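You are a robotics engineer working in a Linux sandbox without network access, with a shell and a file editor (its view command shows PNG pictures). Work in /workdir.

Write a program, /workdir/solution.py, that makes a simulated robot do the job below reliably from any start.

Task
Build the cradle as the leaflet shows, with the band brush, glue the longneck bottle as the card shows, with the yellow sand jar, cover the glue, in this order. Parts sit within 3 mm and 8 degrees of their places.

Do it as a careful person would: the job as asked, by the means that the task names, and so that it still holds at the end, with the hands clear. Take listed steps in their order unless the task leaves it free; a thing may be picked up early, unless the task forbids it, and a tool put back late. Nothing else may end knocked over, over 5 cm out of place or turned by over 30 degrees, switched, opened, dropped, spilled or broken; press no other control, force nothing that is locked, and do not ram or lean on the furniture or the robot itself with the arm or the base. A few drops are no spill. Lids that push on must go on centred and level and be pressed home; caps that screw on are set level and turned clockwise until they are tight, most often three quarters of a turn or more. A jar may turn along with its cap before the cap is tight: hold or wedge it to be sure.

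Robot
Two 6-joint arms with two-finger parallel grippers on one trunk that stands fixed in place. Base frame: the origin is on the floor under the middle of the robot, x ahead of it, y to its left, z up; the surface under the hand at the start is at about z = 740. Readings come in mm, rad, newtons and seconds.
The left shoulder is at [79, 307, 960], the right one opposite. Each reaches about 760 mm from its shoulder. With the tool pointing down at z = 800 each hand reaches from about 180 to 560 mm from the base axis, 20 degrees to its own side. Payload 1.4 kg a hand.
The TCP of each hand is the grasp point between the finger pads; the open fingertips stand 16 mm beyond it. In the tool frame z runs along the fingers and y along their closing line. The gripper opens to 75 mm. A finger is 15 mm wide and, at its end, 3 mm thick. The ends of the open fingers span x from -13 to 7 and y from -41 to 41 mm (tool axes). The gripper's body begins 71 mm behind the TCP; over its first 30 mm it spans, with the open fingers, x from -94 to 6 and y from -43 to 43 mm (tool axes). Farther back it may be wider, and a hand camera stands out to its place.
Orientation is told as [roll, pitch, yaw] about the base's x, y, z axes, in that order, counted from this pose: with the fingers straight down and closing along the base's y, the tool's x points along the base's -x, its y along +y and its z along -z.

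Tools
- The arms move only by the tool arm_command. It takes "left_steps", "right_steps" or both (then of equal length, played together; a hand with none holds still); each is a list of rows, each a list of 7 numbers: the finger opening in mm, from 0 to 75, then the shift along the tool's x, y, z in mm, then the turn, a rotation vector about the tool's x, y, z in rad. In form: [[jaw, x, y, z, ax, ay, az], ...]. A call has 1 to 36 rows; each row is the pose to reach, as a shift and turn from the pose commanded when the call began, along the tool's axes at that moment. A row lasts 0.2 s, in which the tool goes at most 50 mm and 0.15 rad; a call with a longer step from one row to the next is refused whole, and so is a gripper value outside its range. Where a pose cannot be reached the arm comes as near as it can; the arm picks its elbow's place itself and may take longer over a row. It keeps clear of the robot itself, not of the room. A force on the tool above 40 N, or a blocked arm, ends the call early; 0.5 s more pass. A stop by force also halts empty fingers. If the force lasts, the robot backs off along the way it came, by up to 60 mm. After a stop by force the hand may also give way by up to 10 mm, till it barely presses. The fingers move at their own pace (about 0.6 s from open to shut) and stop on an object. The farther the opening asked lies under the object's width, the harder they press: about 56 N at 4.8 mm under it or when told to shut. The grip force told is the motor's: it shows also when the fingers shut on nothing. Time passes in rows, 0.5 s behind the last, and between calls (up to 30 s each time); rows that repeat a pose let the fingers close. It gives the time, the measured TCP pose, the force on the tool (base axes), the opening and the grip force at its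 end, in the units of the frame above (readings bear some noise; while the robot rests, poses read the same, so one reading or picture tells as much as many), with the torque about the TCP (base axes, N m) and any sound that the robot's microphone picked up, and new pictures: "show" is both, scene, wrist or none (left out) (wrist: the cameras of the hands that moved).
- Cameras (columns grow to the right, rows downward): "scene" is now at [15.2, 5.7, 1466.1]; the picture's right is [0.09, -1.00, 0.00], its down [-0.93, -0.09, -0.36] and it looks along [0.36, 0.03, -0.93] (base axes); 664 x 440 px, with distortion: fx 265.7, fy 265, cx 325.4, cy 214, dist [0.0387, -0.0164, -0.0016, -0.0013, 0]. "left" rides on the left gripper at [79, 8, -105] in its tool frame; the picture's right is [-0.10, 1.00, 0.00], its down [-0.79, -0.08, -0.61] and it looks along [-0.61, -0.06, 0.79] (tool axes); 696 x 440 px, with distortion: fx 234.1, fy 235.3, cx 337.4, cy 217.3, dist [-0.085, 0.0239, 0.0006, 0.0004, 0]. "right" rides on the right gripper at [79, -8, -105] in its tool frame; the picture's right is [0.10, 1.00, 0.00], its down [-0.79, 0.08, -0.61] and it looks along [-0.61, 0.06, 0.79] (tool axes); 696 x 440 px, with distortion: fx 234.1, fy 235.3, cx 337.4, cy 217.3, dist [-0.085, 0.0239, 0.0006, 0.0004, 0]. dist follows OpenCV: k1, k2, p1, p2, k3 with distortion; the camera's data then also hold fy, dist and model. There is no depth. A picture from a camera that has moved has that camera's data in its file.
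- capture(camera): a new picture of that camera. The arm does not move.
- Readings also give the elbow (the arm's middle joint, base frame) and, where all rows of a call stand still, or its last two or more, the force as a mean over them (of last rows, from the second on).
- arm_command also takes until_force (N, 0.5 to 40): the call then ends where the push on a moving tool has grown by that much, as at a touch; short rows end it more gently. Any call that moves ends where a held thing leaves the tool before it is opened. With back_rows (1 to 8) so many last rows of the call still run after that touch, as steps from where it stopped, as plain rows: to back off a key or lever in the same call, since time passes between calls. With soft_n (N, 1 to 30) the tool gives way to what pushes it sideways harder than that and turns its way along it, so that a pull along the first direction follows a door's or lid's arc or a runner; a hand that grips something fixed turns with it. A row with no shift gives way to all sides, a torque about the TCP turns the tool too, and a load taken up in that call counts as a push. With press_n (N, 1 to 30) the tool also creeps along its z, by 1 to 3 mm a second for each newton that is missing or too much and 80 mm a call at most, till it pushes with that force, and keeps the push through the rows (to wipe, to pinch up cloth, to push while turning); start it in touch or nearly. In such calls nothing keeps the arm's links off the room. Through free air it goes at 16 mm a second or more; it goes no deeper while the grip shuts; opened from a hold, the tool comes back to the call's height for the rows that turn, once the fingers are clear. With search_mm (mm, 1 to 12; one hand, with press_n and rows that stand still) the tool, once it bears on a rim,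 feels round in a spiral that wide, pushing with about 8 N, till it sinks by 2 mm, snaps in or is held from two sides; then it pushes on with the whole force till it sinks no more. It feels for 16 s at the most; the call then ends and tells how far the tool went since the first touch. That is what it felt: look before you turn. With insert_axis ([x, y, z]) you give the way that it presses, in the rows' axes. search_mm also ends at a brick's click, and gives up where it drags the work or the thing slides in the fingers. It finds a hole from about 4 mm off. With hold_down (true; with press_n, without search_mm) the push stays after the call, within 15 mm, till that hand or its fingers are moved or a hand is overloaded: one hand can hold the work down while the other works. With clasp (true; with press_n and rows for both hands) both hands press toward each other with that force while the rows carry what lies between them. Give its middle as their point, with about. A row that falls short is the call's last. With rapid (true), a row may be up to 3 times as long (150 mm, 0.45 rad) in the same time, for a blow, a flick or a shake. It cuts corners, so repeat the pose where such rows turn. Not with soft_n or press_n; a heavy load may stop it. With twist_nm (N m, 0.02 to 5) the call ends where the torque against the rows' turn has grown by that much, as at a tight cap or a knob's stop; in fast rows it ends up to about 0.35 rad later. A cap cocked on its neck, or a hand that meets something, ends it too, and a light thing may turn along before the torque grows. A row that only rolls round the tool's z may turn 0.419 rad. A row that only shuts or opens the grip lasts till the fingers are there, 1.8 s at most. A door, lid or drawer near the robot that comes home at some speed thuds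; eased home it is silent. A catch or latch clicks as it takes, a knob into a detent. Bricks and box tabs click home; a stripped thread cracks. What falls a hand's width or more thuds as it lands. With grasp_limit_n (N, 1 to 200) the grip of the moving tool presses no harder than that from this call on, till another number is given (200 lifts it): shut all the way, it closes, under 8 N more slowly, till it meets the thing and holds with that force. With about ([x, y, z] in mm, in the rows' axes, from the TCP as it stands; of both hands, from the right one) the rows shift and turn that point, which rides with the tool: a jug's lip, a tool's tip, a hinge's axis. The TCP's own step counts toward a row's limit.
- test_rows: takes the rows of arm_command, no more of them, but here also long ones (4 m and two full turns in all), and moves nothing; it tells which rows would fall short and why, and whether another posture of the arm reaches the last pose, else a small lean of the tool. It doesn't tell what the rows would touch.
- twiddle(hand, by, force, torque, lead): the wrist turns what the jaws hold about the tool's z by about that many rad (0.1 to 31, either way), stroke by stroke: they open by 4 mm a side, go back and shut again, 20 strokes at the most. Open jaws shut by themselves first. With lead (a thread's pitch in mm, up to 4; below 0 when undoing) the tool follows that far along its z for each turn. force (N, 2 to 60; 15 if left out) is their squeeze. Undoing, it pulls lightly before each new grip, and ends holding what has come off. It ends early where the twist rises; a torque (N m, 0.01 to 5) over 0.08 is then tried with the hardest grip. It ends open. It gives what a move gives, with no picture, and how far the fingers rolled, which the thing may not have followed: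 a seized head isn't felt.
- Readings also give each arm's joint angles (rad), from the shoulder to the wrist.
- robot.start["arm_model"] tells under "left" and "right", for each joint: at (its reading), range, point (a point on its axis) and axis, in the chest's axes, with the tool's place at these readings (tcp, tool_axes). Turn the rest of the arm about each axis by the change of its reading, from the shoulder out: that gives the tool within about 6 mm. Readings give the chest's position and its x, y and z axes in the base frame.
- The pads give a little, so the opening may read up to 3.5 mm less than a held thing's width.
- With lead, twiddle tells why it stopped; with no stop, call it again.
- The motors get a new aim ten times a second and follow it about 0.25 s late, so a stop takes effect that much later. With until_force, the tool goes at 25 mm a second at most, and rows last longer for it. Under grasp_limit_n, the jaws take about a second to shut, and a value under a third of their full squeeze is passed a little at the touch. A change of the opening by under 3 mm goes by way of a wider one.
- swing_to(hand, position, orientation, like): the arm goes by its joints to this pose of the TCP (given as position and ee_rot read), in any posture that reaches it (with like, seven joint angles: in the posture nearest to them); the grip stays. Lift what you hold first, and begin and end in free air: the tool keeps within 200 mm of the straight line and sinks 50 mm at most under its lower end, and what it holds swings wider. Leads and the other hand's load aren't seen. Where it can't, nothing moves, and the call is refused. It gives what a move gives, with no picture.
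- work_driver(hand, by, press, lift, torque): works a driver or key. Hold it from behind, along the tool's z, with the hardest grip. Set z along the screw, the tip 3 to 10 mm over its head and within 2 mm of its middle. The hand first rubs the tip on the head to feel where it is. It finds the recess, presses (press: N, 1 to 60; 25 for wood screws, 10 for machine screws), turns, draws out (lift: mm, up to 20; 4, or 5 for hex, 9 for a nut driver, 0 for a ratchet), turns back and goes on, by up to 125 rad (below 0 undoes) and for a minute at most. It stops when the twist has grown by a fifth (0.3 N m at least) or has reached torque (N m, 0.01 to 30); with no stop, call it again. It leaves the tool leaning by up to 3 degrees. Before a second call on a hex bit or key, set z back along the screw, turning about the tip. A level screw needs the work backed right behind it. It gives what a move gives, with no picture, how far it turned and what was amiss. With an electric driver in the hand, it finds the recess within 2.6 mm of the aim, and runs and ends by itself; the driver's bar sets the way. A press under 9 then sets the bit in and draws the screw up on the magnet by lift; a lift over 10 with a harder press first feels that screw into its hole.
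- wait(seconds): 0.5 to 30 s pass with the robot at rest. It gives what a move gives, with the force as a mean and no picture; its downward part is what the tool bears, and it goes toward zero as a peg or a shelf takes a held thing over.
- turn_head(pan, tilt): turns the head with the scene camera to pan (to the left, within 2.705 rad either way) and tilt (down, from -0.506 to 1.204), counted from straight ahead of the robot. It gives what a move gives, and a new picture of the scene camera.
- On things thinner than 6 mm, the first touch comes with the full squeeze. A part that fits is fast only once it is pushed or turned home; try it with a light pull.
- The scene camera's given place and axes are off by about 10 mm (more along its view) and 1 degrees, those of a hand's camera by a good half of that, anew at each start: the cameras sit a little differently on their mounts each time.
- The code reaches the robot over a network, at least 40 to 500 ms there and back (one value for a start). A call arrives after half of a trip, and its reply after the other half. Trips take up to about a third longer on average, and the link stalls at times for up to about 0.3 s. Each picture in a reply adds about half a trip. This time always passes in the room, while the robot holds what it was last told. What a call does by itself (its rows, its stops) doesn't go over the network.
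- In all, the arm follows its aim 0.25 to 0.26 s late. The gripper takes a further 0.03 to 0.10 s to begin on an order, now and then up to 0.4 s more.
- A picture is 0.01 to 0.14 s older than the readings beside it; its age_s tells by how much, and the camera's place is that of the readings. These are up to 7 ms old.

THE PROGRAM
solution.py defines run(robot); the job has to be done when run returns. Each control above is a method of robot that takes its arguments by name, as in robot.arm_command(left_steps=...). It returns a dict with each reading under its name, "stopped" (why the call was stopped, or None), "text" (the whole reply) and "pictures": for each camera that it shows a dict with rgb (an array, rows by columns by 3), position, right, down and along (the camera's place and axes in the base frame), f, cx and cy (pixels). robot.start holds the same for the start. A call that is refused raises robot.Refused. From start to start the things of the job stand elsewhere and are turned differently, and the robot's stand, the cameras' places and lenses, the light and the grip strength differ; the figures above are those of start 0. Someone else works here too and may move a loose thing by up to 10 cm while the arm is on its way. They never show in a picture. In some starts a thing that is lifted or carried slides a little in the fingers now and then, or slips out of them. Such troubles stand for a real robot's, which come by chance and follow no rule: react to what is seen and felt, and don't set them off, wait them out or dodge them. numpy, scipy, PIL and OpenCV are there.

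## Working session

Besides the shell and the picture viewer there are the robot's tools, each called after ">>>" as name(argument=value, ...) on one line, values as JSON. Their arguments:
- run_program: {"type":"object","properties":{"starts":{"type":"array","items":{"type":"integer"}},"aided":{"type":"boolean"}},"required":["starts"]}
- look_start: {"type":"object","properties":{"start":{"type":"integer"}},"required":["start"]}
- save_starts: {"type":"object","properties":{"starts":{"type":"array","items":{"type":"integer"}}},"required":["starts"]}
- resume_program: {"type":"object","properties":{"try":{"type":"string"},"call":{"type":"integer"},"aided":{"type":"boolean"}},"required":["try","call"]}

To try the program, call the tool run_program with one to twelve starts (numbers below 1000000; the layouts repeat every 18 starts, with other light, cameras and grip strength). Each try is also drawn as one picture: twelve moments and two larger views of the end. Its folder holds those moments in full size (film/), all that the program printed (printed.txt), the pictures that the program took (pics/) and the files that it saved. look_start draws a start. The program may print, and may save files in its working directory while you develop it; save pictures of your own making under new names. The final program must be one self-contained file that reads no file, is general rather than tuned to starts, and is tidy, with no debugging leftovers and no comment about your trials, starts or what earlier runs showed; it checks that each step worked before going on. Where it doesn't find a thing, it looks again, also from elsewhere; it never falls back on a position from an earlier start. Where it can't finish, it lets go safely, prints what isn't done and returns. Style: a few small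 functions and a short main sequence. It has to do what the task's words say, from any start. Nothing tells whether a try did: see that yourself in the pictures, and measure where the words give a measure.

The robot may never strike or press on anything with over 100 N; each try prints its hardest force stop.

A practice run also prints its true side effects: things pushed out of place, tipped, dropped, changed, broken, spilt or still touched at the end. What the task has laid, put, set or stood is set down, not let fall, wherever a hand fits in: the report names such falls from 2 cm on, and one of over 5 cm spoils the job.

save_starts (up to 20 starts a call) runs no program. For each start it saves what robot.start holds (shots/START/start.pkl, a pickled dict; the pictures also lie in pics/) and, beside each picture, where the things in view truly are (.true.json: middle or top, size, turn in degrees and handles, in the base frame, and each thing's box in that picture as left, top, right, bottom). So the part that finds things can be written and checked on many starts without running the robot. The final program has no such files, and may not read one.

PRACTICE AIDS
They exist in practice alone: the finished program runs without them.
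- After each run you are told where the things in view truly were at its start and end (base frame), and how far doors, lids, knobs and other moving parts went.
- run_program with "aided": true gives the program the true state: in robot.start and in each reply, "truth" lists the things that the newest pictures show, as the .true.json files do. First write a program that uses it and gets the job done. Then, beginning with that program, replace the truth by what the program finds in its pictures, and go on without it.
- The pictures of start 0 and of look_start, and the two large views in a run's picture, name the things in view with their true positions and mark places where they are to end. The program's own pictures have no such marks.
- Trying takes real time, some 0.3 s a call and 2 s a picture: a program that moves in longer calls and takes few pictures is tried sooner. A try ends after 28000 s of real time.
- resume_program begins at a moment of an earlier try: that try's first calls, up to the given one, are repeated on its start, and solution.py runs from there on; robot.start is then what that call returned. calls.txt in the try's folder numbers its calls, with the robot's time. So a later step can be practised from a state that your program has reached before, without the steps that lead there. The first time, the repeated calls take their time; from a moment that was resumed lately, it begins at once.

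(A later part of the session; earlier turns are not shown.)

```bash
cd /workdir && cat src/a_geometry.py src/b_shapes.py src/c_vision.py
```

```text
"""Builds the bottle cradle, glues the next band of the bottle and covers the glue with sand.

Every thing has a small solid model.  The models' edges are fitted to the pictures, and one Kalman
filter keeps the places of all things together with the errors of the arms and of the cameras.
Lengths are in mm; poses are 4 x 4 matrices in the base frame.
"""
import collections
import contextlib
import copy
import functools
import itertools

import cv2
import numpy as np
from scipy.spatial.transform import Rotation

cv2.setNumThreads(1)
TABLE = 740.0
DEG = np.pi / 180
RANDOM = np.random.default_rng(0)


class Trouble(Exception):
    """A step did not work."""


class NoWay(Trouble):
    """A move could not be planned."""


# ---------------------------------------------------------------- poses

def shift(x=0.0, y=0.0, z=0.0):
    return np.array([[1, 0, 0, x], [0, 1, 0, y], [0, 0, 1, z], [0, 0, 0, 1.0]])


def turn(axis, angle):
    pose, i, j = np.eye(4), (axis + 1) % 3, (axis + 2) % 3
    pose[i, i] = pose[j, j] = np.cos(angle)
    pose[j, i] = np.sin(angle)
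    pose[i, j] = -pose[j, i]
    return pose


def rx(degrees):
    return turn(0, degrees * DEG)


def ry(degrees):
    return turn(1, degrees * DEG)


def rz(degrees):
    return turn(2, degrees * DEG)


inv, norm = np.linalg.inv, np.linalg.norm


def from_step(step):
    """The pose for a shift and a rotation vector."""
    pose = shift(*step[:3])
    pose[:3, :3] = cv2.Rodrigues(np.array(step[3:], float))[0]
    return pose


def to_step(pose):
    return np.r_[pose[:3, 3], Rotation.from_matrix(pose[:3, :3]).as_rotvec()]


def apply(pose, points):
    return np.asarray(points) @ pose[:3, :3].T + pose[:3, 3]


def unit(vectors):
    return vectors / (norm(vectors, axis=-1, keepdims=True) + 1e-12)


def heading(vector):
    return np.arctan2(vector[1], vector[0]) / DEG


def roll_of(pose):
    return heading(pose[1:3, 1])


def wrapped(degrees):
    return (degrees + 180) % 360 - 180


# ---------------------------------------------------------------- solids

class Solid:
    """Edges (two ends and the normals of both faces), which of them are sharp, triangles that hide things,
    and boxes to keep clear of (middle, half size, and which two axes span a round section)."""

    def __init__(self, edges=(), sharp=(), triangles=(), boxes=()):
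        self.edges = np.reshape(edges, (-1, 4, 3))
        self.sharp = np.array(sharp, bool)
        self.triangles = np.reshape(triangles, (-1, 3, 3))
        self.boxes = np.reshape(boxes, (-1, 3, 3))

    def __add__(self, other):
        return Solid(np.r_[self.edges, other.edges], np.r_[self.sharp, other.sharp],
                     np.r_[self.triangles, other.triangles], np.r_[self.boxes, other.boxes])

    def points(self):
        """Some points all over its edges."""
        points = np.concatenate([np.linspace(a, b, int(norm(b - a) / 20) + 1, endpoint=False) for a, b in self.edges[:, :2]])
        return points[np.unique(np.round(points / 10), axis=0, return_index=True)[1]]

    def unmarked(self):
        return Solid(triangles=self.triangles, boxes=self.boxes)

    def see_through(self):
        return Solid(self.edges, self.sharp, boxes=self.boxes)

    def hollow(self, wall, floor):
        """The same with a floor and four walls in place of its one box, which stands on the origin."""
        x, y, z = self.boxes[0, 1] * (1, 1, 2)
        parts = [(-x, x, -y, y, -2 * floor, floor), (-x, wall - x, -y, y, 0, z), (x - wall, x, -y, y, 0, z),
                 (-x, x, -y, wall - y, 0, z), (-x, x, y - wall, y, 0, z)]
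        return Solid(self.edges, self.sharp, self.triangles, [block(*part).boxes for part in parts])


def loft(rings, crease=50, stride=1):
    """The solid through rings of corners that run anticlockwise about the way from ring to ring."""
    rings = np.array(rings, float)
    after = np.roll(rings, -1, 1)
    sides = unit(np.cross(after[1:] - rings[:-1], rings[1:] - after[:-1]))
    caps = unit(np.cross(rings, after).sum(1, keepdims=True)) * np.ones_like(rings)
    faces = np.r_[-caps[:1], sides, caps[-1:]]
    edges = np.r_[np.stack([rings, after, faces[:-1], faces[1:]], 2).reshape(-1, 4, 3),
                  np.stack([rings[:-1], rings[1:], sides, np.roll(sides, 1, 1)], 2).reshape(-1, 4, 3)]
    few = rings[:, ::stride]
    few = np.r_[few[:1, :1] * np.ones_like(few[:1]), few, few[-1:, :1] * np.ones_like(few[:1])]
    after = np.roll(few, -1, 1)
    triangles = np.r_[np.stack([few[:-1], after[:-1], after[1:]], 2)[1:], np.stack([few[:-1], after[1:], few[1:]], 2)[:-1]]
    low, high = rings.min((0, 1)), rings.max((0, 1))
    box = (low + high) / 2, (high - low) / 2, (abs(caps[0, 0]) < 0.5) * (stride > 1)
    return Solid(edges, (edges[:, 2] * edges[:, 3]).sum(1) < np.cos(crease * DEG), triangles, box)


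def circle(z, radius):
    return [(radius * np.cos(angle), radius * np.sin(angle), z) for angle in np.arange(36) * 10 * DEG]


def lathe(profile, pose=np.eye(4), crease=50):
    """A turned solid from (height, radius) pairs."""
    return loft(apply(pose, [circle(*ring) for ring in profile]), crease, stride=3)


def oblong(x0, x1, y0, y1, z):
    return [(x0, y0, z), (x1, y0, z), (x1, y1, z), (x0, y1, z)]


def block(x0, x1, y0, y1, z0, z1):
    return loft([oblong(x0, x1, y0, y1, z) for z in (z0, z1)])


def plate(half, thickness):
    """An upright plate across x from one half of its outline: (y, z) pairs from the foot to the top."""
    outline = [(0, 0)] + list(half) + [(-y, z) for y, z in half[::-1]]
    return loft([[(x, y, z) for y, z in outline] for x in (-thickness / 2, thickness / 2)])


def mark(corners):
    """A closed line on a face that looks up."""
    up = (0, 0, 1)
    return Solid([(a, b, up, up) for a, b in zip(corners, np.roll(corners, -1, 0))], [True] * len(corners))


# ---------------------------------------------------------------- the things of the job

ALONG_X = ry(90)
SLOTS = [(-136.6, 0, 9.6, 32.5), (-117.6, 0, 9.6, 70.6), (-24.6, 0, 9.6, 70.6),
         (42.1, 0, 63.2, 105.5), (42.1, 62.1, 74.7, 5.3), (89.1, 0, 9.6, 48.5)]
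BED = sum((mark(oblong(x - dx / 2, x + dx / 2, y - dy / 2, y + dy / 2, 0)) for x, y, dx, dy in SLOTS),
          block(-150, 150, -72, 72, -16, 0))
CHEEK = plate([(34.5, 0), (34.5, 10.8), (44.9, 10.8), (44.9, 39.1), (41.8, 41.7), (29.9, 41.7), (27.5, 37.5),
               (27.5, 26.6), (20.4, 26.6), (20.4, 32.3), (18.8, 35.6), (10, 28.8)], 8.7)
FORK = plate([(23.7, 0), (23.7, 11), (29.8, 11), (29.8, 65.4), (27.2, 69), (17.7, 69), (13.8, 55.9), (6.3, 48.4)], 8.7)
STOP = (plate([(15.5, 0), (15.5, 11), (23.7, 11), (23.7, 73.8), (13.9, 85.7)], 8.7)
        + lathe([(-6, 14.9), (6, 14.9)], shift(z=63.7) @ ALONG_X))
GUARD = plate([(37.1, 0), (37.1, 88.3), (29.2, 95.9)], 4.7)
ROLLER = lathe([(-41, 10), (-40, 11), (40, 11), (41, 10)], ALONG_X) + lathe([(-54.4, 2.5), (54.4, 2.5)], ALONG_X)
PAN = loft([[(26 * np.sign(np.cos(q)) + radius * np.cos(q + a), 47 * np.sign(np.sin(q)) + radius * np.sin(q + a), z)
             for q in np.arange(45, 360, 90) * DEG for a in np.arange(-45, 46, 30) * DEG]
            for z, radius in ((0, 5), (22, 5), (2, 3.5))]).hollow(1, 1)
BOTTLE = (lathe([(0, 27.5), (4, 30.2), (118, 30.2), (128, 27.8), (142, 20.7)], ALONG_X, 80)
          + lathe([(142, 20.7), (152, 18), (162, 17), (184.7, 15.2)], ALONG_X, 179)
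          + lathe([(151, 18.4), (153, 18)], ALONG_X)
          + lathe([(184.7, 15.1), (208, 13.2)], ALONG_X) + lathe([(208, 13.1), (227.5, 13.1)], ALONG_X))
CRANK = (lathe([(0, 7.5), (2, 9), (14.2, 9)], ALONG_X) + lathe([(14.2, 11.8), (40.7, 11.8)], ALONG_X)
         + block(40.7, 48.3, -8.9, 36, -7.1, 7.1) + lathe([(48.3, 6.8), (72.2, 6.8), (73.7, 5.3)], shift(y=27.2) @ ALONG_X))
BRUSH = (lathe([(-91.5, 2), (-88, 3.6), (-82, 4.7), (-77, 4.3), (-73.3, 3)], ALONG_X) + lathe([(-73.3, 2.9), (-51.5, 3.3)], ALONG_X)
         + lathe([(-51.5, 3.4), (-35, 3.8), (-10, 3.8), (20, 3.5), (70, 2.5), (91, 1.8)], ALONG_X))
GLUE_JAR = (lathe([(0, 30), (5, 32.4), (45, 32), (62, 33.4), (72, 33.4), (78, 30), (81, 24.3)], crease=80)
            + lathe([(81, 24.3), (93.6, 24.3)]).unmarked() + mark(circle(93.6, 21)))
SAND_JAR = lathe([(0, 21), (3, 22.8), (62, 22.8), (68, 21.5), (77.3, 21.5)], crease=70)


def tray(half_depth):
    return (block(-130, 130, -half_depth, half_depth, 0, 10.5).see_through().hollow(4.3, 6)
            + block(-130, 130, half_depth - 5.3, half_depth, 6, 42)
            + mark(oblong(-125.7, 125.7, 4.3 - half_depth, half_depth - 4.3, 10.5)))


def sign(half_width, height, lean):
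    """A sheet that leans back from its foot on the y axis, with the room behind it."""
    depth = height * np.tan(lean * DEG)
    wedge = loft([[(0, y, 0), (depth, y, height), (depth + 25, y, 0)] for y in (-half_width, half_width)])
    steps = [block(share * depth, depth + 25, -half_width, half_width, 0, (share + 0.1) * height).boxes for share in np.arange(10) / 10]
    face = wedge.edges[:, :2, 0].max(1) < depth + 1
    return Solid(wedge.edges[face], wedge.sharp[face], wedge.triangles, steps)


# Sections of a finger: z, its back and front in x, its inner and outer face in y.
FINGER = np.array([(-60, -66, 8.9, 2.3, 23.4), (-49.5, -64.5, 5.9, 3.4, 23.1), (-12.2, -30.3, 5.7, 1, 7.6),
                   (1.5, -18.2, 5.6, 0.2, 5.2), (15.4, -5.7, 5.4, 0.2, 2.8)])


def finger_rings(sections, opening, side):
    half = 0.504 * opening
    return np.array([[(back, half + inner, z), (front, half + inner, z), (front, half + outer, z),
                      (back, half + inner + 1.5, z)][::side] for z, back, front, inner, outer in sections]) * (1, side, 1)


def gripper(opening):
    return sum((loft(finger_rings(FINGER, opening, side), 179) for side in (1, -1)),
               block(-94, 8, -60, 60, -200, -58).unmarked())


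# ---------------------------------------------------------------- what is known of the room

NOWHERE = shift(z=-5000)


def spread(xy, z, tilt, yaw):
    """Standard deviations of a pose, from mm and degrees."""
    return np.array([xy, xy, z, tilt * DEG, tilt * DEG, yaw * DEG])


class Room:
    """All frames, with the covariance of their errors."""

    def __init__(self):
        self.frames = []
        self.covariance = np.zeros((0, 0))

    def join(self, frame):
        self.frames.append(frame)
        self.covariance = np.pad(self.covariance, (0, 6))
        return slice(len(self.covariance) - 6, len(self.covariance))

    def triangles(self, but=()):
        return np.concatenate([apply(frame.pose, frame.solid.triangles) for frame in self.frames if frame not in but])

    def state(self):
        return [frame.local for frame in self.frames], self.covariance.copy()

    def restore(self, state, change=None):
        """Returns to a state, corrected by a change of all errors."""
        self.covariance = state[1].copy()
        for frame, local in zip(self.frames, state[0]):
            frame.local = local
            if change is not None:
                frame.correct(change[frame.rows])


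class Frame:
    """A thing or a camera, placed on its parent (on the floor without one)."""

    def __init__(self, room, name, solid=Solid()):
        self.room, self.name, self.solid, self.parent, self.local = room, name, solid, None, NOWHERE
        self.rows = room.join(self)

    @property
    def pose(self):
        return self.parent.pose @ self.local if self.parent else self.local

    @property
    def place(self):
        return self.pose[:3, 3]

    def correct(self, change):
        self.local = self.local @ from_step(change)

    def own_twists(self):
        pose = self.pose
        axes = pose[:3, :3]
        return np.block([[axes, np.cross(pose[:3, 3], axes.T).T], [np.zeros((3, 3)), axes]])

    def twists(self):
        """How each error in the room moves this frame."""
        twists = self.parent.twists() if self.parent else np.zeros((6, len(self.room.covariance)))
        twists[:, self.rows] += self.own_twists()
        return twists

    def doubt(self, deviations, about=None):
        """Allows for an unseen move, along the frame's own axes or those of another."""
        moves = (inv(self.own_twists()) @ about.own_twists() if about else np.eye(6)) * deviations
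        self.room.covariance[self.rows, self.rows] += moves @ moves.T

    def fade(self, keep, deviations):
        """Keeps only a share of what was known of a small passing error."""
        self.local = from_step(keep * to_step(self.local))
        self.room.covariance[self.rows] *= keep
        self.room.covariance[:, self.rows] *= keep
        self.doubt(deviations * np.sqrt(1 - keep ** 2))

    def assume(self, parent, local, deviations, about=None):
        """Forgets what was known of this frame."""
        self.parent, self.local = parent, local
        self.room.covariance[self.rows] = self.room.covariance[:, self.rows] = 0
        self.doubt(deviations, about)

    def attach(self, parent):
        """From now on the frame moves with another parent."""
        mix = np.eye(len(self.room.covariance))
        mix[self.rows] = inv(self.own_twists()) @ (self.twists() - (parent.twists() if parent else 0))
        self.room.covariance = mix @ self.room.covariance @ mix.T
        self.parent, self.local = parent, inv(parent.pose) @ self.pose if parent else self.pose


# ---------------------------------------------------------------- pictures

# Ranges of hue (degrees), saturation and value.
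COLOURS = {"red": ((-25, 8), (95, 255), (50, 255)), "brown": ((-6, 34), (32, 200), (50, 255)),
           "wood": ((22, 50), (45, 200), (70, 255)), "yellow": ((32, 66), (80, 255), (30, 255)),
           "green": ((60, 165), (80, 255), (20, 255)), "teal": ((165, 198), (80, 255), (60, 255)),
           "blue": ((196, 236), (28, 160), (100, 255)), "white": ((-60, 300), (0, 85), (115, 255)),
           "dark": ((-60, 300), (0, 70), (0, 150)), "grey": ((-60, 300), (0, 75), (40, 255)),
           "pale": ((-60, 300), (0, 115), (60, 255))}
TABLE_COLOUR = np.array([0.875, 1, 1.135])


def sample(image, spots):
    spots = np.float32(spots)
    return cv2.remap(image, spots[..., 0], spots[..., 1], cv2.INTER_LINEAR, borderMode=cv2.BORDER_REPLICATE)


def hidden(points, triangles):
    """Which points lie behind the triangles, all in a camera's axes."""
    a, b, c = triangles.transpose(1, 0, 2)
    normals = np.cross(b - a, c - a)
    offsets = (normals * a).sum(1)
    front = offsets < -1e-6
    rays = np.float32(points - 1.5 * unit(points))
    behind = rays @ np.float32(normals[front].T) < np.float32(offsets[front])
    for start, end in ((a, b), (b, c), (c, a)):
        behind &= rays @ np.float32(np.cross(start[front], end[front]).T) <= 0
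    return behind.any(1)


class Camera(Frame):
    """A camera; its colour cast is told from the blue table top in its first picture."""

    gains = None

    def true_colours(self, rgb):
        if self.gains is None:
            tones = np.float32(rgb[rgb.min(2) > 60])
            blueness = tones[:, 2] / tones[:, 0]
            table = np.median(tones[blueness >= np.percentile(blueness, 88)], 0)
            self.gains = np.clip(TABLE_COLOUR * table[1] / table, 0.9, 1.1) * np.clip(160 / table[1], 0.8, 1.3) ** 0.5
        return cv2.convertScaleAbs(rgb * self.gains)


class Picture:
    """A picture, to which the solids of things are fitted."""

    def __init__(self, camera, data):
        self.camera, self.room, self.rgb = camera, camera.room, data["rgb"]
        self.focus = np.float32([data["f"], data.get("fy", data["f"])])
        self.centre = np.float32([data["cx"], data["cy"]])
        self.lens = np.array(data.get("dist", np.zeros(5)), float)
        self.size = np.array(self.rgb.shape[1::-1])
        self.inside = np.pad(np.ones(self.size[::-1] - 8, bool), 4)
        tone = cv2.GaussianBlur(np.float32(self.rgb), (0, 0), 0.7)
        level = cv2.GaussianBlur(tone.mean(2), (0, 0), 5)[..., None] + 40
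        self.slopes = [cv2.Sobel(tone, -1, dx, 1 - dx, scale=1 / 8) / level for dx in (1, 0)]
        self.hsv = cv2.cvtColor(camera.true_colours(cv2.blur(self.rgb, (3, 3))), cv2.COLOR_RGB2HSV)
        self.maps, self.weakest_half = {}, 0

    def project(self, points):
        """Pixels of points in the camera's axes."""
        x, y, z = points.T
        depth = np.maximum(z, 0.4 * np.sqrt(x * x + y * y) + 1e-6)
        x, y = x / depth, y / depth
        (k1, k2, p1, p2, _), (fx, fy), (cx, cy) = self.lens.tolist(), self.focus, self.centre
        r2 = x * x + y * y
        gain = 1 + k1 * r2 + k2 * r2 * r2 + 2 * (p1 * y + p2 * x)
        return np.array([(x * gain + p2 * r2) * fx + cx, (y * gain + p1 * r2) * fy + cy]).T

    def pixels(self, points):
        pose = self.camera.pose.astype(points.dtype)
        return self.project(np.tensordot(pose[:3, :3].T, (points - pose[:3, 3]).T, 1).T)

    def index(self, pixels):
        """Where pixels lie in a flattened map of the picture; those outside fall on its blank border."""
        columns, rows = (np.int32(np.clip(pixels[..., axis] + 0.5, 0, int(self.size[axis]) - 1)) for axis in (0, 1))
        return rows * int(self.size[0]) + columns

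    def rays(self, pixels):
        """The lines of sight of these pixels, scaled to rise by one."""
        flat = cv2.undistortPoints(((pixels - self.centre) / self.focus)[:, None], np.eye(3), self.lens)[:, 0]
        rays = np.c_[flat, np.ones(len(flat))] @ self.camera.pose[:3, :3].T
        return rays / np.minimum(rays[:, 2:], -0.01)

    def mask(self, colour):
        if colour not in self.maps:
            hue, saturation, value = cv2.split(np.float32(self.hsv))
            tones = (2 * hue + 60) % 360 - 60, saturation, value
            within = np.all([(low <= tone) & (tone <= high) for tone, (low, high) in zip(tones, COLOURS[colour])], 0)
            self.maps[colour] = within & self.inside & (colour == "blue" or ~self.mask("blue"))
        return self.maps[colour]

    def colour_share(self, colour, points):
        """The share of the points, over their last axis, that show this colour."""
        return self.mask(colour).take(self.index(self.pixels(points))).mean(-1)

    def shows(self, pixels):
        return ((pixels > 3) & (pixels < self.size - 4)).all(-1)

    def outline(self, thing, triangles, count=220):
        """Points on the visible edges of a thing and the edges' directions, in its own axes."""
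        seen = inv(self.camera.pose) @ thing.pose
        edges = thing.solid.edges
        facing = (edges[:, 2:] * unit(inv(seen)[:3, 3] - edges[:, :2].mean(1))[:, None]).sum(2)
        edges = edges[(facing.max(1) > 0) & ((facing.min(1) <= 0) | thing.solid.sharp & (facing.min(1) > 0.15))]
        lengths = norm(np.diff(self.project(apply(seen, edges[:, :2])), axis=1)[:, 0], axis=1) + 1e-9
        marks = np.arange(0.5, lengths.sum(), max(2.0, lengths.sum() / count))
        which = np.searchsorted(lengths.cumsum(), marks)
        along = edges[which, 1] - edges[which, 0]
        points = edges[which, 1] - along * ((lengths.cumsum()[which] - marks) / lengths[which])[:, None]
        keep = self.shows(self.project(apply(seen, points)))
        keep[keep] = ~hidden(apply(seen, points[keep]), triangles)
        return points[keep], unit(along[keep])

    def outlines(self, things):
        triangles = apply(inv(self.camera.pose), self.room.triangles())
        return [(thing, *self.outline(thing, triangles, 600 // len(things) + 60)) for thing in things]

    def linearise(self, outlines):
        """The outlines' pixels and normals, and how each error in the room moves the pixels."""
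        parts, own = [], self.camera.twists()
        for thing, points, directions in outlines:
            pose = thing.pose
            points = apply(pose, points)
            pixels = self.pixels(points)
            slope = (self.pixels(points[:, None] + 0.01 * np.eye(3)) - pixels[:, None]).transpose(0, 2, 1) * 100
            tangents = unit(np.einsum("nij,nj->ni", slope, directions @ pose[:3, :3].T))
            moves = np.concatenate([slope, np.cross(points[:, None], slope)], 2) @ (thing.twists() - own)
            parts.append((pixels, tangents[:, ::-1] * [1, -1], moves))
        return [np.concatenate(part) for part in zip(*parts)]

    def edge_score(self, pixels, normals, blur):
        """How near the pixels lie to edges with these normals, as a mean over the last axis of points."""
        if 0 not in self.maps:
            gx, gy = self.slopes
            xx, xy, yy = (np.einsum("ijk,ijk->ij", a, b) for a, b in ((gx, gx), (gx, gy), (gy, gy)))
            power = xx + yy + 0.02 ** 2
            self.maps[0] = [np.maximum(((xx - yy) * np.cos(a) + 2 * xy * np.sin(a)) / power - 0.5, 0) * 2
                            for a in np.float32(np.arange(8) * np.pi / 4)]
        if blur not in self.maps:
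            wide = np.ones((int(blur) // 2 * 2 + 1,) * 2)
            self.maps[blur] = self.inside * [cv2.GaussianBlur(cv2.dilate(cv2.blur(m, (3, 3)), wide), (0, 0), 0.6 * blur)
                                             for m in self.maps[0]]
        way = np.int32(np.arctan2(normals[..., 1], normals[..., 0]) * (8 / np.pi) + 8.5) & 7
        return self.maps[blur].take(way * self.inside.size + self.index(pixels)).mean(-1)

    def search(self, outlines):
        """The likely change of the errors that lays the outlines best on edges, by annealed sampling."""
        pixels, normals, moves = (part[::len(part) // 150 + 1] for part in self.linearise(outlines))
        values, vectors = np.linalg.eigh(self.room.covariance)
        root = vectors * np.sqrt(np.maximum(values, 0))
        modes, sizes, mix = np.linalg.svd(moves.reshape(-1, len(root)) @ root, full_matrices=False)
        reach = sizes / np.sqrt(len(pixels))
        n = int((reach > 0.7).sum())
        if n == 0:
            return np.zeros(len(root))
        modes = np.float32(modes[:, :n] * sizes[:n]).T
        tries = RANDOM.normal(size=(3000, n)) * np.minimum(1.2, np.linspace(0, 4, 3000))[:, None]
        for blur in [b for b in (8, 8, 4, 4, 4, 2, 2, 2, 1, 1) if b <= max(2, reach[0])]:
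            spots = np.float32(pixels) + (np.float32(tries) @ modes).reshape(len(tries), -1, 2)
            scores = self.edge_score(spots, normals, blur) - 0.003 * (tries ** 2).sum(1)
            best = tries[np.argsort(-scores)[:30]]
            jitter = RANDOM.normal(size=(720, n)) * np.minimum(0.5, 0.6 * blur / reach[:n]) * RANDOM.random((720, 1))
            tries = np.r_[best, np.repeat(best, 24, 0) + jitter]
        return root @ mix[:n].T @ tries[0]

    def nearest_edges(self, pixels, normals, reach):
        """How far along each normal the most likely edge lies, and how clear it is (0 to 1)."""
        steps = np.arange(-2 * reach - 1, 2 * reach + 1.1, 0.5)
        gx, gy = (sample(s, pixels[:, None] + steps[:, None] * normals[:, None]) for s in self.slopes)
        nx, ny = normals.T[:, :, None, None]
        across, along = norm(gx * nx + gy * ny, axis=2), norm(gx * ny - gy * nx, axis=2)
        low, mid, high = across[:, :-2], across[:, 1:-1], across[:, 2:]
        clear = mid ** 2 / (mid ** 2 + 0.025 ** 2) * ((mid >= low) & (mid > high) & (mid > 1.8 * along[:, 1:-1]))
        pick = np.arange(len(pixels)), np.argmax(clear * np.exp(-0.5 * (steps[1:-1] / reach) ** 2), 1)
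        peak = np.maximum(across - 0.6 * mid[pick][:, None], 0) * (abs(steps - steps[1:-1][pick[1], None]) < 1.1)
        return (peak @ steps) / (peak.sum(1) + 1e-9), clear[pick]

    def fit(self, *things, need=0.35):
        """Corrects the room so that the things' edges meet the picture's, if the needed share of them does.

        Returns that share, or 0 with nothing changed, and notes the share in the weakest half of the outline.
        """
        before, outlines = self.room.state(), self.outlines(things)
        if sum(len(points) for _, points, _ in outlines) < 15:
            return 0.0
        change, covariance = self.search(outlines), before[1]
        for round_, reach in enumerate((3, 2, 1.5, 1.5, 1, 1)):
            self.room.restore(before, change)
            outlines = self.outlines(things) if round_ in (0, 3) else outlines
            pixels, normals, moves = self.linearise(outlines)
            if len(pixels) < 15:
                self.room.restore(before)
                return 0.0
            gaps, clear = self.nearest_edges(pixels, normals, reach)
            rows = np.einsum("ni,nij->nj", normals, moves)
            weighted = rows.T * clear / (1 + (gaps / (0.6 * reach)) ** 2) ** 2
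            after = covariance @ inv(np.eye(len(change)) + weighted @ rows @ covariance)
            change = after @ (weighted @ (gaps + rows @ change))
        hits = (clear > 0.3) & (abs(gaps) < 1)
        halves = (pixels - pixels.mean(0)) @ np.array([rz(way)[:2, 0] for way in range(0, 360, 45)]).T >= 0
        share, self.weakest_half = hits.mean(), min(hits[half].mean() for half in halves.T)
        self.last = pixels, gaps, clear, share  # DEBUG
        if share < need:
            self.room.restore(before)
            return 0.0
        self.room.restore((before[0], (after + after.T) / 2), change)
        return share
```

```bash
cd /workdir && cat src/d_arm.py src/e_plan.py src/f_bench.py
```

```text
# ---------------------------------------------------------------- the arms

LINKS = [shift(*link) for link in ((0, 0, 60), (20, 0, 0), (0, 0, 264), (245, 0, 60), (0, 0, -74), (0, 0, 0))]
AXES = (2, 1, 1, 1, 0, 2)
DOWN = ry(180)
UP = np.array([0, 0, 1.0])
WRIST = np.arange(6) > 2
FLANGE = shift(-44, 0, -166.3) @ DOWN
LOWEST = np.array([-2.5, -1.536, -1.15, -3.107, -1.536, -2.059])
HIGHEST = np.array([2.5, 2.059, 1.483, -0.035, 1.536, 2.059])
BACKLASH = np.array([4.7, 1.3, 1.3, 1.3, 1.3, 1.3]) / 1000
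FRICTION = np.array([(4.3, 21, 12, 14, 15, 13), (4, 28, 20, 14, 15, 13)]) / 1000
STIFFNESS = np.array([80, 80, 80, 10, 10, 10]) * 1000.0
CAMERA_MOUNTS = {"left": (79, 8, -105, -0.497, -0.5475, 1.602), "right": (79, -8, -105, -0.5335, -0.4837, 1.4157)}
PASSING_ERROR = spread(0.9, 0.8, 0.15, 0.15)


def chain(angles):
    """The poses of the six joints and of the tool, from the arm's foot."""
    poses = [np.eye(4)]
    for link, axis, angle in zip(LINKS, AXES, angles):
        poses.append(poses[-1] @ link @ turn(axis, angle))
    return np.array(poses[1:] + [poses[-1] @ FLANGE])


def unchain(pose):
    """The joint angles that give the tool this pose, or None if it is too far."""
    wrist = inv(LINKS[0]) @ pose @ inv(FLANGE)
    swing = np.arctan2(wrist[1, 3], wrist[0, 3])
    wrist = turn(2, -swing) @ wrist
    pitch = np.arctan2(wrist[0, 2], wrist[2, 2])
    x, z = wrist[0, 3] - 20 + 74 * np.sin(pitch), wrist[2, 3] + 74 * np.cos(pitch)
    upper, fore = 264, np.hypot(245, 60)
    cosine = (x * x + z * z - upper ** 2 - fore ** 2) / (2 * upper * fore)
    if abs(cosine) > 1:
        return None
    bend = np.arccos(cosine)
    shoulder, elbow = np.arctan2(x, z) - np.arctan2(fore * np.sin(bend), upper + fore * cosine), bend - np.arctan2(245, 60)
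    return np.array([swing, shoulder, elbow, pitch - shoulder - elbow,
                     -np.arcsin(np.clip(wrist[1, 2], -1, 1)), np.arctan2(wrist[1, 0], wrist[1, 1])])


def rows_needed(way):
    """How many rows each step between these joint angles takes at full speed."""
    poses = np.array([chain(angles)[-1] for angles in way])
    turns = np.arccos(np.clip(((poses[1:, :3, :3] * poses[:-1, :3, :3]).sum((1, 2)) - 1) / 2, -1, 1))
    return np.max([norm(np.diff(poses[:, :3, 3], axis=0), axis=1) / 48, turns / 0.145,
                   abs(np.diff(way, axis=0)).max(1) / 0.25], 0) + 1e-9


def resample(way, marks, wanted):
    return np.array([np.interp(wanted, marks, joint) for joint in np.transpose(way)]).T


def paced(way, pace):
    """The way's joint angles row by row, easing in and out."""
    marks = np.r_[0, rows_needed(way).cumsum()]
    row = np.arange(int(marks[-1] / pace + min(3.0, 1 + 3 * marks[-1] / pace)))
    steps = np.minimum(1, np.minimum(0.5 * (row + 1), 0.33 * (row[::-1] + 1)))
    return resample(way, marks, marks[-1] * steps.cumsum() / steps.sum())


class Joints(Frame):
    """The end of an arm; its `local` holds the errors of the joints' readings."""

    readings = np.zeros(6)

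    @property
    def pose(self):
        return self.parent.pose @ chain(self.readings + self.local)[-1]

    def correct(self, change):
        self.local = self.local + change

    def own_twists(self, angles=None):
        poses = self.parent.pose @ chain(self.readings + self.local if angles is None else angles)
        axes = poses[range(6), :3, AXES]
        return np.c_[np.cross(poses[:6, :3, 3], axes), axes].T


class Arm:
    """Moves to true poses: it allows for the errors of the readings, for backlash, friction and load.

    Its `haven` is the pose in free air from which its present work began, its `sweep` the postures kept free for it.
    """

    def __init__(self, robot, room, name, side):
        self.robot, self.name, self.side = robot, name, side
        self.foot, self.joints = Frame(room, "foot"), Joints(room, "joints")
        self.tool, self.camera = Frame(room, "gripper"), Camera(room, "camera")
        self.foot.assume(None, shift(60, 300 * side, 900) @ turn(1, -0.018), (10, 3, 4, 0.004, 0.007, 0.002))
        self.joints.assume(self.foot, np.array([0, 0, 0.01, 0, 0, 0]), (0.008, 0.008, 0.01, 0.05, 0.03, 0.04))
        self.tool.assume(self.joints, np.eye(4), PASSING_ERROR)
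        self.camera.assume(self.tool, from_step(CAMERA_MOUNTS[name]), spread(3, 7, 0.5, 0.5))
        self.friction, self.held, self.haven, self.sweep = FRICTION.copy(), None, None, []
        self.note(robot.start, None)
        self.aim, self.jaw = self.motors, 75

    @property
    def angles(self):
        return self.joints.readings + self.joints.local

    def note(self, reply, rests):
        """Takes in the readings; `rests` are the joints' readings where each last turned back."""
        q, side = reply[self.name + "_joint angles"], self.side
        self.motors = np.array([-side * q[0], q[1], q[3] - np.pi / 2, q[4] - np.pi / 2, side * (q[5] - np.pi / 2), side * q[6]])
        readings = self.motors if rests is None else np.clip(rests, self.motors - BACKLASH, self.motors + BACKLASH)
        self.tool.fade(np.exp(-0.08 - norm(readings - self.joints.readings) / 0.3), PASSING_ERROR)
        self.joints.readings, self.reply = readings, reply
        self.opening = reply[self.name + "_gripper_width"]
        self.tool.solid = gripper(self.opening)

    def solve(self, pose, margin=0.04):
        """The true joint angles for a pose of the tool, or None if it is out of reach."""
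        angles = unchain(inv(self.foot.pose) @ pose @ inv(self.tool.local))
        return angles if angles is not None and self.leeway(angles) > margin else None

    def leeway(self, angles):
        motors = angles - self.joints.local
        return min((motors - LOWEST).min(), (HIGHEST - motors).min())

    def give(self, angles, push):
        """How far the joints yield to the held thing's weight and to a push (a point of the tool and a force)."""
        loads = [push] if push else []
        if self.held:
            loads.append((apply(self.held.local, self.held.middle), (0, 0, self.held.weight)))
        twists, pose = self.joints.own_twists(angles), self.foot.pose @ chain(angles)[-1]
        return sum((np.r_[force, np.cross(apply(pose, point), force)] for point, force in loads), np.zeros(6)) @ twists / STIFFNESS

    def steps(self, way, push=None):
        """The rows that lead the joints along a way of true angles."""
        at, self.rests, self.sense, aims = self.joints.readings, self.joints.readings, np.zeros(6), [self.aim]
        for angles, ahead in zip(way, np.r_[way[1:], way[-1:]]):
            wanted = angles - self.joints.local + 0.6 * (ahead - angles) * WRIST
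            moves = abs(wanted - at) > (0.001, 0.0015, 0.0015, 0.0005, 0.0005, 0.002)
            sense = np.where(moves, np.sign(wanted - at), self.sense)
            self.rests, self.sense, at = np.where(sense != self.sense, at, self.rests), sense, np.where(moves, wanted, at)
            friction = np.where(sense > 0, *self.friction)
            friction[1] += 6.5e-5 * (norm(chain(angles)[4, :2, 3]) - 400)
            self.wanted = at + sense * BACKLASH
            aims.append(self.wanted + sense * friction + self.give(angles, push))
        marks = np.r_[0, np.ceil(rows_needed(aims)).cumsum()]
        return np.clip(resample(aims, marks, np.arange(marks[-1]) + 1), LOWEST + 0.005, HIGHEST - 0.005)

    def rows(self, aims):
        origin = inv(chain(self.aim)[-1])
        return [[float(self.jaw), *to_step(origin @ chain(aim)[-1]).tolist()] for aim in aims]

    def send(self, aims, beside=None, **options):
        """Plays the motors' aims, and beside them those for the other arm."""
        plans = {self: aims} if beside is None else {self: aims, self.other: beside}
        rows = np.arange(max(map(len, plans.values())))
        for part in np.split(rows, rows[36::36]):
            parts = {arm: np.take(plan, part, 0, mode="clip") for arm, plan in plans.items()}
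            reply = self.robot.arm_command(**{arm.name + "_steps": arm.rows(parts[arm]) for arm in plans}, **options)
            for arm in plans:
                arm.aim = parts[arm][-1]
                arm.note(reply, arm.rests)
            if reply["stopped"] or "out of reach" in reply["text"]:
                for arm in plans:
                    arm.regain()
                break
        for arm in plans:
            arm.rests = arm.joints.readings
        return reply

    def regain(self):
        """After a call that ended by itself, aims the motors at where they stand."""
        self.aim = np.clip(self.motors, LOWEST + 0.005, HIGHEST - 0.005)
        pose = shift(60, 300 * self.side, 900) @ chain(self.aim)[-1] @ DOWN
        angles = Rotation.from_matrix(pose[:3, :3]).as_euler("xyz")
        with contextlib.suppress(self.robot.Refused):
            self.note(self.robot.swing_to(hand=self.name, position=pose[:3, 3].tolist(), orientation=angles.tolist()), self.rests)

    def follow(self, way, pace=0.8):
        """Moves through free air, and learns the friction from how far the joints fall short."""
        reply = self.send(self.steps(paced([self.angles, *way], pace)))
        if reply["stopped"] or abs(self.wanted - self.motors).max() > 0.1:
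            raise Trouble(reply["stopped"] or f"the {self.name} arm fell short")
        short = np.clip(self.sense * (self.wanted - self.motors), -0.005, 0.005)
        self.friction = np.clip(self.friction + 0.2 * short * [self.sense > 0, self.sense < 0], 0.5 * FRICTION, 1.5 * FRICTION)

    def straight(self, start, goal, margin=0.01):
        step = to_step(inv(start) @ goal)
        shares = np.linspace(0, 1, int(norm(step[:3]) / 10 + norm(step[3:]) / 0.08) + 2)[1:]
        way = [self.solve(start @ from_step(step * share), margin) for share in shares]
        if any(angles is None for angles in way):
            raise NoWay(f"a place is out of the {self.name} arm's reach")
        return way

    def slide(self, *goals, pace=0.25, margin=0.01):
        """Moves the tool in straight lines."""
        poses = [self.tool.pose, *goals]
        self.follow(sum((self.straight(a, b, margin) for a, b in zip(poses, goals)), []), pace)

    def slopes(self, point):
        """How each joint moves a point of the tool and turns the tool."""
        twists = self.joints.own_twists()
        return np.r_[twists[:3] + np.cross(twists[3:].T, apply(self.tool.pose, point)).T, twists[3:]]

    def trim(self, goal, point=(0, 0, 0), loose=UP, within=0.6):
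        """Brings a point of the tool close to its place (less so along `loose`), with the wrist alone where that will do."""
        weight = np.diag([1.0, 1, 1, 12, 12, 45]) - 0.75 * np.pad(np.outer(loose, loose), (0, 3))
        for _ in range(3):
            pose, slopes = self.tool.pose, weight @ self.slopes(point) * WRIST
            miss = weight @ np.r_[apply(goal, point) - apply(pose, point), to_step(goal @ inv(pose))[3:]]
            change = np.linalg.pinv(slopes) @ miss
            if norm(miss - slopes @ change) > 1.3 * within:
                self.slide(goal)
            elif norm(slopes @ change) > within:
                self.follow([self.angles + change])
            else:
                return

    def press(self, goal, point, force, shake=None, pace=0.06):
        """Moves into touch and pushes with a force; then the wrist may shake the point to and fro."""
        way = paced([self.angles, *self.straight(self.tool.pose, goal)], pace)
        if shake is not None:
            phase = np.linspace(0, 5 * np.pi, 16)
            moves = np.c_[np.outer(np.sin(phase), shake[:2]), 0.015 * np.sin(0.8 * phase)] * np.linspace(0.3, 1, 16)[:, None]
            way = np.r_[way, way[-1] + moves @ np.linalg.pinv(self.slopes(point)[[0, 1, 5]] * WRIST).T]
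        reply = self.send(self.steps(way, (point, force)))
        self.tool.doubt(spread(1.5, 1, 0.3, 0.3))
        return reply

    def rest(self, rows=1, **options):
        self.rests = self.joints.readings
        return self.send([self.aim] * rows, **options)

    def grip(self, opening, **options):
        self.jaw = opening
        self.rest(**options)

    def look(self):
        return Picture(self.camera, self.rest(show="wrist")["pictures"][self.name])

# ---------------------------------------------------------------- keeping clear

HAND_BALLS = np.array([(x, y, -80, 20) for x in (-76, -44, -12) for y in (-24, 0, 24)]
                      + [(-44, 0, -120, 38), (-44, 0, -166, 42), (82, 0, -112, 22), (40, 0, -125, 16)], float)
FINGER_CUTS = resample(FINGER, FINGER[:, 0], (-55, -40, -26, -12, -5, 1.5, 8, 15.4))
EYE = np.array([79, 0, -105.0])
PARKED = {"left": shift(230, 390, 975) @ DOWN, "right": shift(230, -470, 975) @ DOWN}


def up(height, pose):
    return shift(z=height) @ pose


def balls_at(pose, balls):
    return np.c_[apply(pose, balls[:, :3]), balls[:, 3]]


def hand_balls(opening):
    rings = np.concatenate([finger_rings(FINGER_CUTS, opening, side) for side in (1, -1)])
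    points = np.r_[rings[:, 1:].reshape(-1, 3), rings[:, 2:].mean(1)]
    heels = [(x, side * (opening / 2 + 17), -55, 8) for x in (-90, -68, -46, -24) for side in (1, -1)]
    return np.r_[HAND_BALLS, heels, np.pad(points, ((0, 0), (0, 1)))]


def finger_boxes(opening):
    return np.concatenate([block(back, front, -opening / 2 - outer, opening / 2 + outer, z, z_next).boxes
                           for (z, back, front, _, outer), z_next in zip(FINGER_CUTS, FINGER_CUTS[1:, 0])])


def link_balls(poses):
    elbow, wrist = poses[2:4, :3, 3]
    return np.c_[wrist + np.linspace(0, 1, 5)[:, None] * (elbow - wrist), np.full(5, 48)]


class Space:
    """What an arm has to keep clear of: the things on the table, the fixtures, and the other arm, also along a sweep."""

    def __init__(self, arm, ignore=(), opening=None, sweep=(), elbow_room=10):
        self.arm, other = arm, arm.other
        things = [frame for frame in arm.tool.room.frames if isinstance(frame, Thing) and frame not in (arm.held, *ignore)]
        postures = [other.foot.pose @ chain(angles) for angles in (other.angles, *sweep)]
        bodies = [(thing.solid.boxes, inv(thing.pose)) for thing in things]
        bodies += [(finger_boxes(other.opening), inv(poses[-1])) for poses in postures]
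        boxes = np.concatenate([boxes for boxes, _ in bodies])
        views = np.array([shift(*-box[0]) @ view for boxes, view in bodies for box in boxes])
        self.turns, self.shifts = views[:, :3, :3].transpose(0, 2, 1), views[:, None, :3, 3]
        self.halves, self.round = boxes[:, 1:2], boxes[:, 2:]
        self.others = np.concatenate([*map(link_balls, postures), *(balls_at(poses[-1], HAND_BALLS) for poses in postures)])
        self.balls = hand_balls(arm.opening if opening is None else opening)
        if arm.held and arm.held not in ignore:
            self.balls = np.r_[self.balls, np.pad(apply(arm.held.local, arm.held.solid.points), ((0, 0), (0, 1)))]
        self.margins = np.full((5 + len(self.balls), len(self.others)), elbow_room)
        self.margins[:5] = self.margins[:, :5 * len(postures)] = 60

    def distances(self, points):
        offsets = abs(points @ self.turns + self.shifts)
        offsets = np.where(self.round, norm(offsets * self.round, axis=2, keepdims=True), offsets) - self.halves
        outside = np.sqrt((np.maximum(offsets, 0) ** 2 * (1 - self.round / 2)).sum(2))
        return (outside + np.minimum(offsets.max(2), 0)).min(0)

    def clearance(self, angles):
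        poses = self.arm.foot.pose @ chain(angles)
        balls = np.r_[link_balls(poses), balls_at(poses[-1], self.balls)]
        apart = norm(balls[:, None, :3] - self.others[:, :3], axis=2) - self.others[:, 3] - self.margins
        over_shoulder = norm((poses[4] - poses[0])[:2, 3]) - 95
        return min(over_shoulder, (np.minimum(self.distances(balls[:, :3]), apart.min(1)) - balls[:, 3]).min())

    def strain(self, *poses):
        """How awkward these poses of the tool are; infinite if one is out of reach or blocked."""
        way = [self.arm.solve(pose) for pose in poses]
        if any(angles is None for angles in way):
            return np.inf
        clearance, leeway = min(map(self.clearance, way)), min(map(self.arm.leeway, way))
        return np.inf if clearance < 0 else 12 / (min(clearance, 20) + 1) + 0.3 / min(leeway, 0.7)

    def route(self, goal):
        """A clear way to these joint angles, raised as far as is needed."""
        start = self.arm.angles
        ends = self.clearance(start), self.clearance(goal)
        for attempt in range(240):
            shares = np.array([0, 1]) + RANDOM.uniform(0, 0.35, 2) * (1, -1)
            rises = np.outer(RANDOM.uniform(0.3, 1, 2), (0, -1, 0, 1, 0, 0)) * min(0.03 * attempt, 0.45)
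            vias = start + np.outer(shares, goal - start) + rises + RANDOM.normal(size=(2, 6)) * min(0.004 * attempt, 0.3)
            corners = np.array([start, *vias, goal])
            marks = np.r_[0, (abs(np.diff(corners, axis=0)) * (450, 450, 350, 240, 170, 120)).max(1).cumsum()]
            along = np.linspace(0, marks[-1], int(marks[-1] / 15) + 2)
            care = min(1, 2 - attempt / 120)
            needs = np.minimum(12 + 10 * care, np.minimum(ends[0] + 0.2 * care * along, ends[1] + 0.2 * care * along[::-1])) - 3
            way = resample(corners, marks, along)
            if all(self.arm.leeway(angles) > 0 and not spills(self.arm, self.arm.foot.pose @ chain(angles)[-1])
                   and self.clearance(angles) > need for angles, need in zip(way[1:], needs[1:])):
                return way[1:]
        raise NoWay(f"no clear way for the {self.arm.name} arm")


def spills(arm, pose):
    return bool(arm.held) and arm.held.solid is SAND_JAR and (pose @ arm.held.local)[2, 2] < 0.4


def travel(arm, pose, pace=0.8):
    goal, arm.haven = arm.solve(pose, 0.01), None
    if goal is None:
        raise NoWay(f"a place is out of the {arm.name} arm's reach")
    if abs(goal - arm.angles).max() > 0.01:
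        arm.follow(Space(arm).route(goal), pace)
    arm.haven = pose


def park(*arms):
    for arm in arms:
        if norm(arm.tool.place - PARKED[arm.name][:3, 3]) > 25:
            arm.jaw = 0 if arm.held else 75
            travel(arm, PARKED[arm.name])


def cheapest(options, strain):
    """Of the options, each a cost and a choice, the least sum of cost and strain and its choice."""
    least, best = np.inf, None
    for cost, choice in sorted(options, key=lambda option: option[0]):
        if cost + 1 < least and (total := cost + strain(choice)) < least:
            least, best = total, choice
    return least, best


def easiest(options, strain, what):
    least, best = cheapest(options, strain)
    if best is None:
        raise NoWay(f"found no way to {what}")
    print('  easiest', what, round(least, 2))  # DEBUG
    return best


def face(arm, thing, side=UP, distance=210):
    """Brings the hand's camera to where it sees the thing, as nearly as may be along the line `side`."""
    corners = apply(thing.pose, thing.solid.points)
    middle, triangles = (corners.min(0) + corners.max(0)) / 2, thing.room.triangles(but=(thing, arm.tool))
    space, options = Space(arm, opening=75, elbow_room=65), []
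    aims = [aim @ DOWN @ shift(*-EYE) for aim in (ry(14), ry(28), rz(35) @ ry(14), rz(-35) @ ry(14), rx(22) @ ry(14), rx(-22) @ ry(14))]
    for yaw, rise, far in itertools.product(range(0, 360, 20), (25, 40, 60, 80), (0, 50, 100, 160, 230)):
        sight = shift(*middle) @ rz(yaw) @ ry(rise - 90) @ shift(z=distance + far)
        cost = 6 * (1 - abs(sight[:3, 2] @ side)) + far / 60 + RANDOM.random() / 2
        options += [(cost + (aim is not aims[0]), sight @ aim) for aim in aims]

    def strain(pose):
        cost, eye = space.strain(pose, up(-15, pose)), apply(pose, EYE)
        return cost + (cost < np.inf and 5 * hidden(corners - eye, triangles - eye).mean() + 99 * spills(arm, pose))

    pose = easiest(options, strain, f"see the {thing.name}")
    arm.jaw = 0 if arm.held else 75
    travel(arm, pose)

# ---------------------------------------------------------------- things and their grips

Grip = collections.namedtuple("Grip", "cost pose width opening")
ALONG, ACROSS, ALL_ROUND = (0, 180), (90, -90), range(0, 360, 10)
ONE_WAY, EITHER_WAY = [np.eye(4)], [np.eye(4), rz(180)]
ROLLED, SPUN = [rx(roll) for roll in ALL_ROUND], [rz(yaw) for yaw in ALL_ROUND]


def grips(place, width, yaws, pitches=range(-40, 41, 10), rolls=(0,), backs=(0,), play=16, cost=0):
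    """Grips down the z axis of a place: rolled about a round thing's axis, pitched about the closing line, drawn back."""
    return [Grip(cost + (pitch / 35) ** 2 + (back - backs[0]) / 2, place @ rx(roll) @ rz(yaw) @ ry(pitch) @ shift(z=back) @ DOWN,
                 width, min(75, width + play)) for roll, yaw, pitch, back in itertools.product(rolls, yaws, pitches, backs)]


def edge_grips(place, width, yaws, back):
    """Grips across a plate that lies on either face."""
    return [grip for side in (90, -90) for grip in grips(place @ ry(side), width, yaws, (-10, 0, 10), backs=(back, back + 2))]


def patch(colour, corner, opposite):
    """Points in a box of a thing that show this colour."""
    return colour, np.add(corner, RANDOM.random((20, 3)) * np.subtract(opposite, corner))


FLAT, LOOSE = spread(8, 0.05, 0.02, 5), spread(5, 7, 7, 6)
ON_FOOT_OR_FACE = [np.eye(4), shift(z=4) @ ry(90)]


class Thing(Frame):
    """A thing on the table.

    It lies in one of its `rests`, give or take `slack`, and looks the same in all its `twins` poses.
    Its `spare` grips only serve to hand it over.  While it is `lost`, its place is a mere guess.
    """

    def __init__(self, room, name, solid, patches=(), grips=(), spare=(), rests=ONE_WAY, slack=LOOSE,
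                 twins=EITHER_WAY, weight=0.2, middle=(0, 0, 0)):
        super().__init__(room, name, solid)
        self.patches, self.grips, self.spare, self.rests, self.slack = patches, grips, spare, rests, slack
        self.twins, self.weight, self.middle, self.lost = twins, weight, middle, False

    def with_load(self):
        """The thing and all that it bears."""
        return [self] + [part for other in self.room.frames if other.parent is self for part in other.with_load()]


class Bench:
    """The robot, all things of the job, and how far the job has got."""

    def __init__(self, robot):
        self.robot, self.room = robot, Room()
        self.arms = self.left, self.right = Arm(robot, self.room, "left", 1), Arm(robot, self.room, "right", -1)
        self.left.other, self.right.other = self.right, self.left
        self.head, self.table_corners, self.site = Camera(self.room, "head"), None, None
        self.add_cradle_parts(functools.partial(Thing, self.room))
        self.add_other_things(functools.partial(Thing, self.room))
        self.knob_grip, self.jar_home, self.glued, self.sanded, self.tilt = None, None, [], [], 110
        self.pushes = np.array([(-0.9, 0, -1.5), (0.7, 0, -1.5)])

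    def add_cradle_parts(self, thing):
        steep = range(-30, 31, 15)
        self.bed = thing("bed", BED, [patch("brown", (-145, -68, 0), (145, 68, 0))],
                         grips(shift(-3.5, 0, 8), 30, ACROSS, range(-30, 31, 10), play=8),
                         rests=[shift(z=16)], slack=FLAT, twins=ONE_WAY, weight=4, middle=(-4, 0, -8))
        self.cheeks = [thing("cheek", CHEEK, [patch("wood", (0, -38, 10), (0, 38, 27))], grips(shift(z=31), 9, ACROSS),
                             [grip for y in (32, -32) for grip in edge_grips(shift(0, y, 21), 41.7, ACROSS, 12)],
                             ON_FOOT_OR_FACE) for _ in range(2)]
        self.rollers = [thing("roller", ROLLER, [patch("red", (-38, -5, 0), (38, 5, 0))],
                              grips(shift(), 22, ALONG, steep, ALL_ROUND, (3, 7, 10)), rests=[shift(z=11)],
                              twins=[way @ roll for way in EITHER_WAY for roll in ROLLED], weight=0.4) for _ in range(2)]
        self.pan = thing("pan", PAN, [patch("grey", (-25, -45, 15), (25, 45, 15))],
                         [grip for way in EITHER_WAY for grip in grips(way @ shift(30.4, 0, 22), 3, ACROSS)
                          + grips(way @ shift(0, 51.4, 22), 3, ALONG)], weight=0.4)
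        self.guard = thing("guard", GUARD, [patch("white", (0, -33, 20), (0, 33, 88))], grips(shift(z=72), 5, ACROSS),
                           edge_grips(shift(z=30), 74.2, ALONG, 14), ON_FOOT_OR_FACE)
        self.fork = thing("fork", FORK, [patch("wood", (0, -25, 12), (0, 25, 48))], grips(shift(z=42), 9, ACROSS),
                          edge_grips(shift(z=20), 59.6, ALONG, 12), ON_FOOT_OR_FACE)
        self.stop = thing("end stop", STOP, [patch("wood", (0, -19, 12), (0, 19, 46))], grips(shift(z=70), 10, ACROSS),
                          edge_grips(shift(z=30), 47.4, ALONG, 12), ON_FOOT_OR_FACE)
        self.bottle = thing("bottle", BOTTLE, [patch("green", (10, -12, 0), (150, 12, 0))],
                            grips(shift(90), 60, ALONG, steep, ALL_ROUND), rests=[shift(z=30)],
                            twins=ROLLED, weight=2, middle=(95, 0, 0))
        by_cork = (grips(shift(23.5), 23.6, [0], (-15, -30), ALL_ROUND, (6, 9))
                   + grips(shift(28), 23.6, [180], (-22, -30), ALL_ROUND, (8, 10.5)))
        otherwise = (grips(shift(63, 27.2), 13.6, [0], (0, 15, 30), ALL_ROUND, (0, 10))
                     + grips(shift(66, 27.2), 13.6, [180], (-15, -30, -45), ALL_ROUND, (11,), cost=4)
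                     + grips(shift(27), 23.6, ALONG, (-45, -30, 30, 45), ALL_ROUND, (8,), cost=4)
                     + [grip for roll in ROLLED for grip in grips(shift(24.2) @ roll, 48.3, ACROSS, [0], backs=(8,), cost=6)])
        self.crank = thing("crank", CRANK, [patch("red", (53, 25, 0), (70, 29, 0)), patch("wood", (43, 0, 0), (46, 30, 0)),
                                            patch("brown", (17, -6, 0), (38, 6, 0))],
                           by_cork, by_cork + otherwise,
                           [shift(z=14) @ rx(roll) for roll in (-5, 185, 45, 135)] + [shift(z=7) @ ry(-40) @ rx(-90)],
                           np.array([5, 5, 6, 0.3, 0.2, 0.1]), ONE_WAY)

    def add_other_things(self, thing):
        self.brush = thing("brush", BRUSH, [patch("teal", (-48, 0, 0), (70, 0, 0))],
                           grips(shift(-6), 7.6, [0], [25], ALL_ROUND, (3, 14.5)), rests=[shift(z=4)], twins=ROLLED)
        self.glue_jar = thing("glue jar", GLUE_JAR, [patch("white", (-20, -20, 70), (20, 20, 80))], slack=FLAT, twins=SPUN)
        self.sand_jar = thing("sand jar", SAND_JAR, [patch("yellow", (-15, -15, 0), (15, 15, 10))],
                              grips(shift(z=57), 45.6, ALL_ROUND, (-60, 42, 50)), slack=FLAT,
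                              twins=SPUN, weight=1.3, middle=(0, 0, 30))
        self.parts_tray = thing("parts tray", tray(149.5), [patch("dark", (-120, -140, 6), (120, 40, 6))], slack=FLAT, twins=ONE_WAY)
        self.bottle_tray = thing("bottle tray", tray(80), [patch("dark", (-120, -72, 6), (120, -10, 6))], slack=FLAT, twins=ONE_WAY)
        self.leaflet = thing("leaflet", sign(210, 260, 30), [patch("white", (0.58 * z, -200, z), (0.58 * z, 200, z)) for z in (12, 250)])
        self.card = thing("card", sign(120, 208, 30), [patch("green", (0.58 * z, 30, z), (0.58 * z, 100, z)) for z in (32, 120)])
        self.fixtures = thing("fixtures", block(-200, 155, -430, 430, 0, 897).unmarked())
        self.table = thing("table", block(0, 2000, -2000, 2000, 0, TABLE).unmarked())
        self.fixtures.local = self.table.local = np.eye(4)
```

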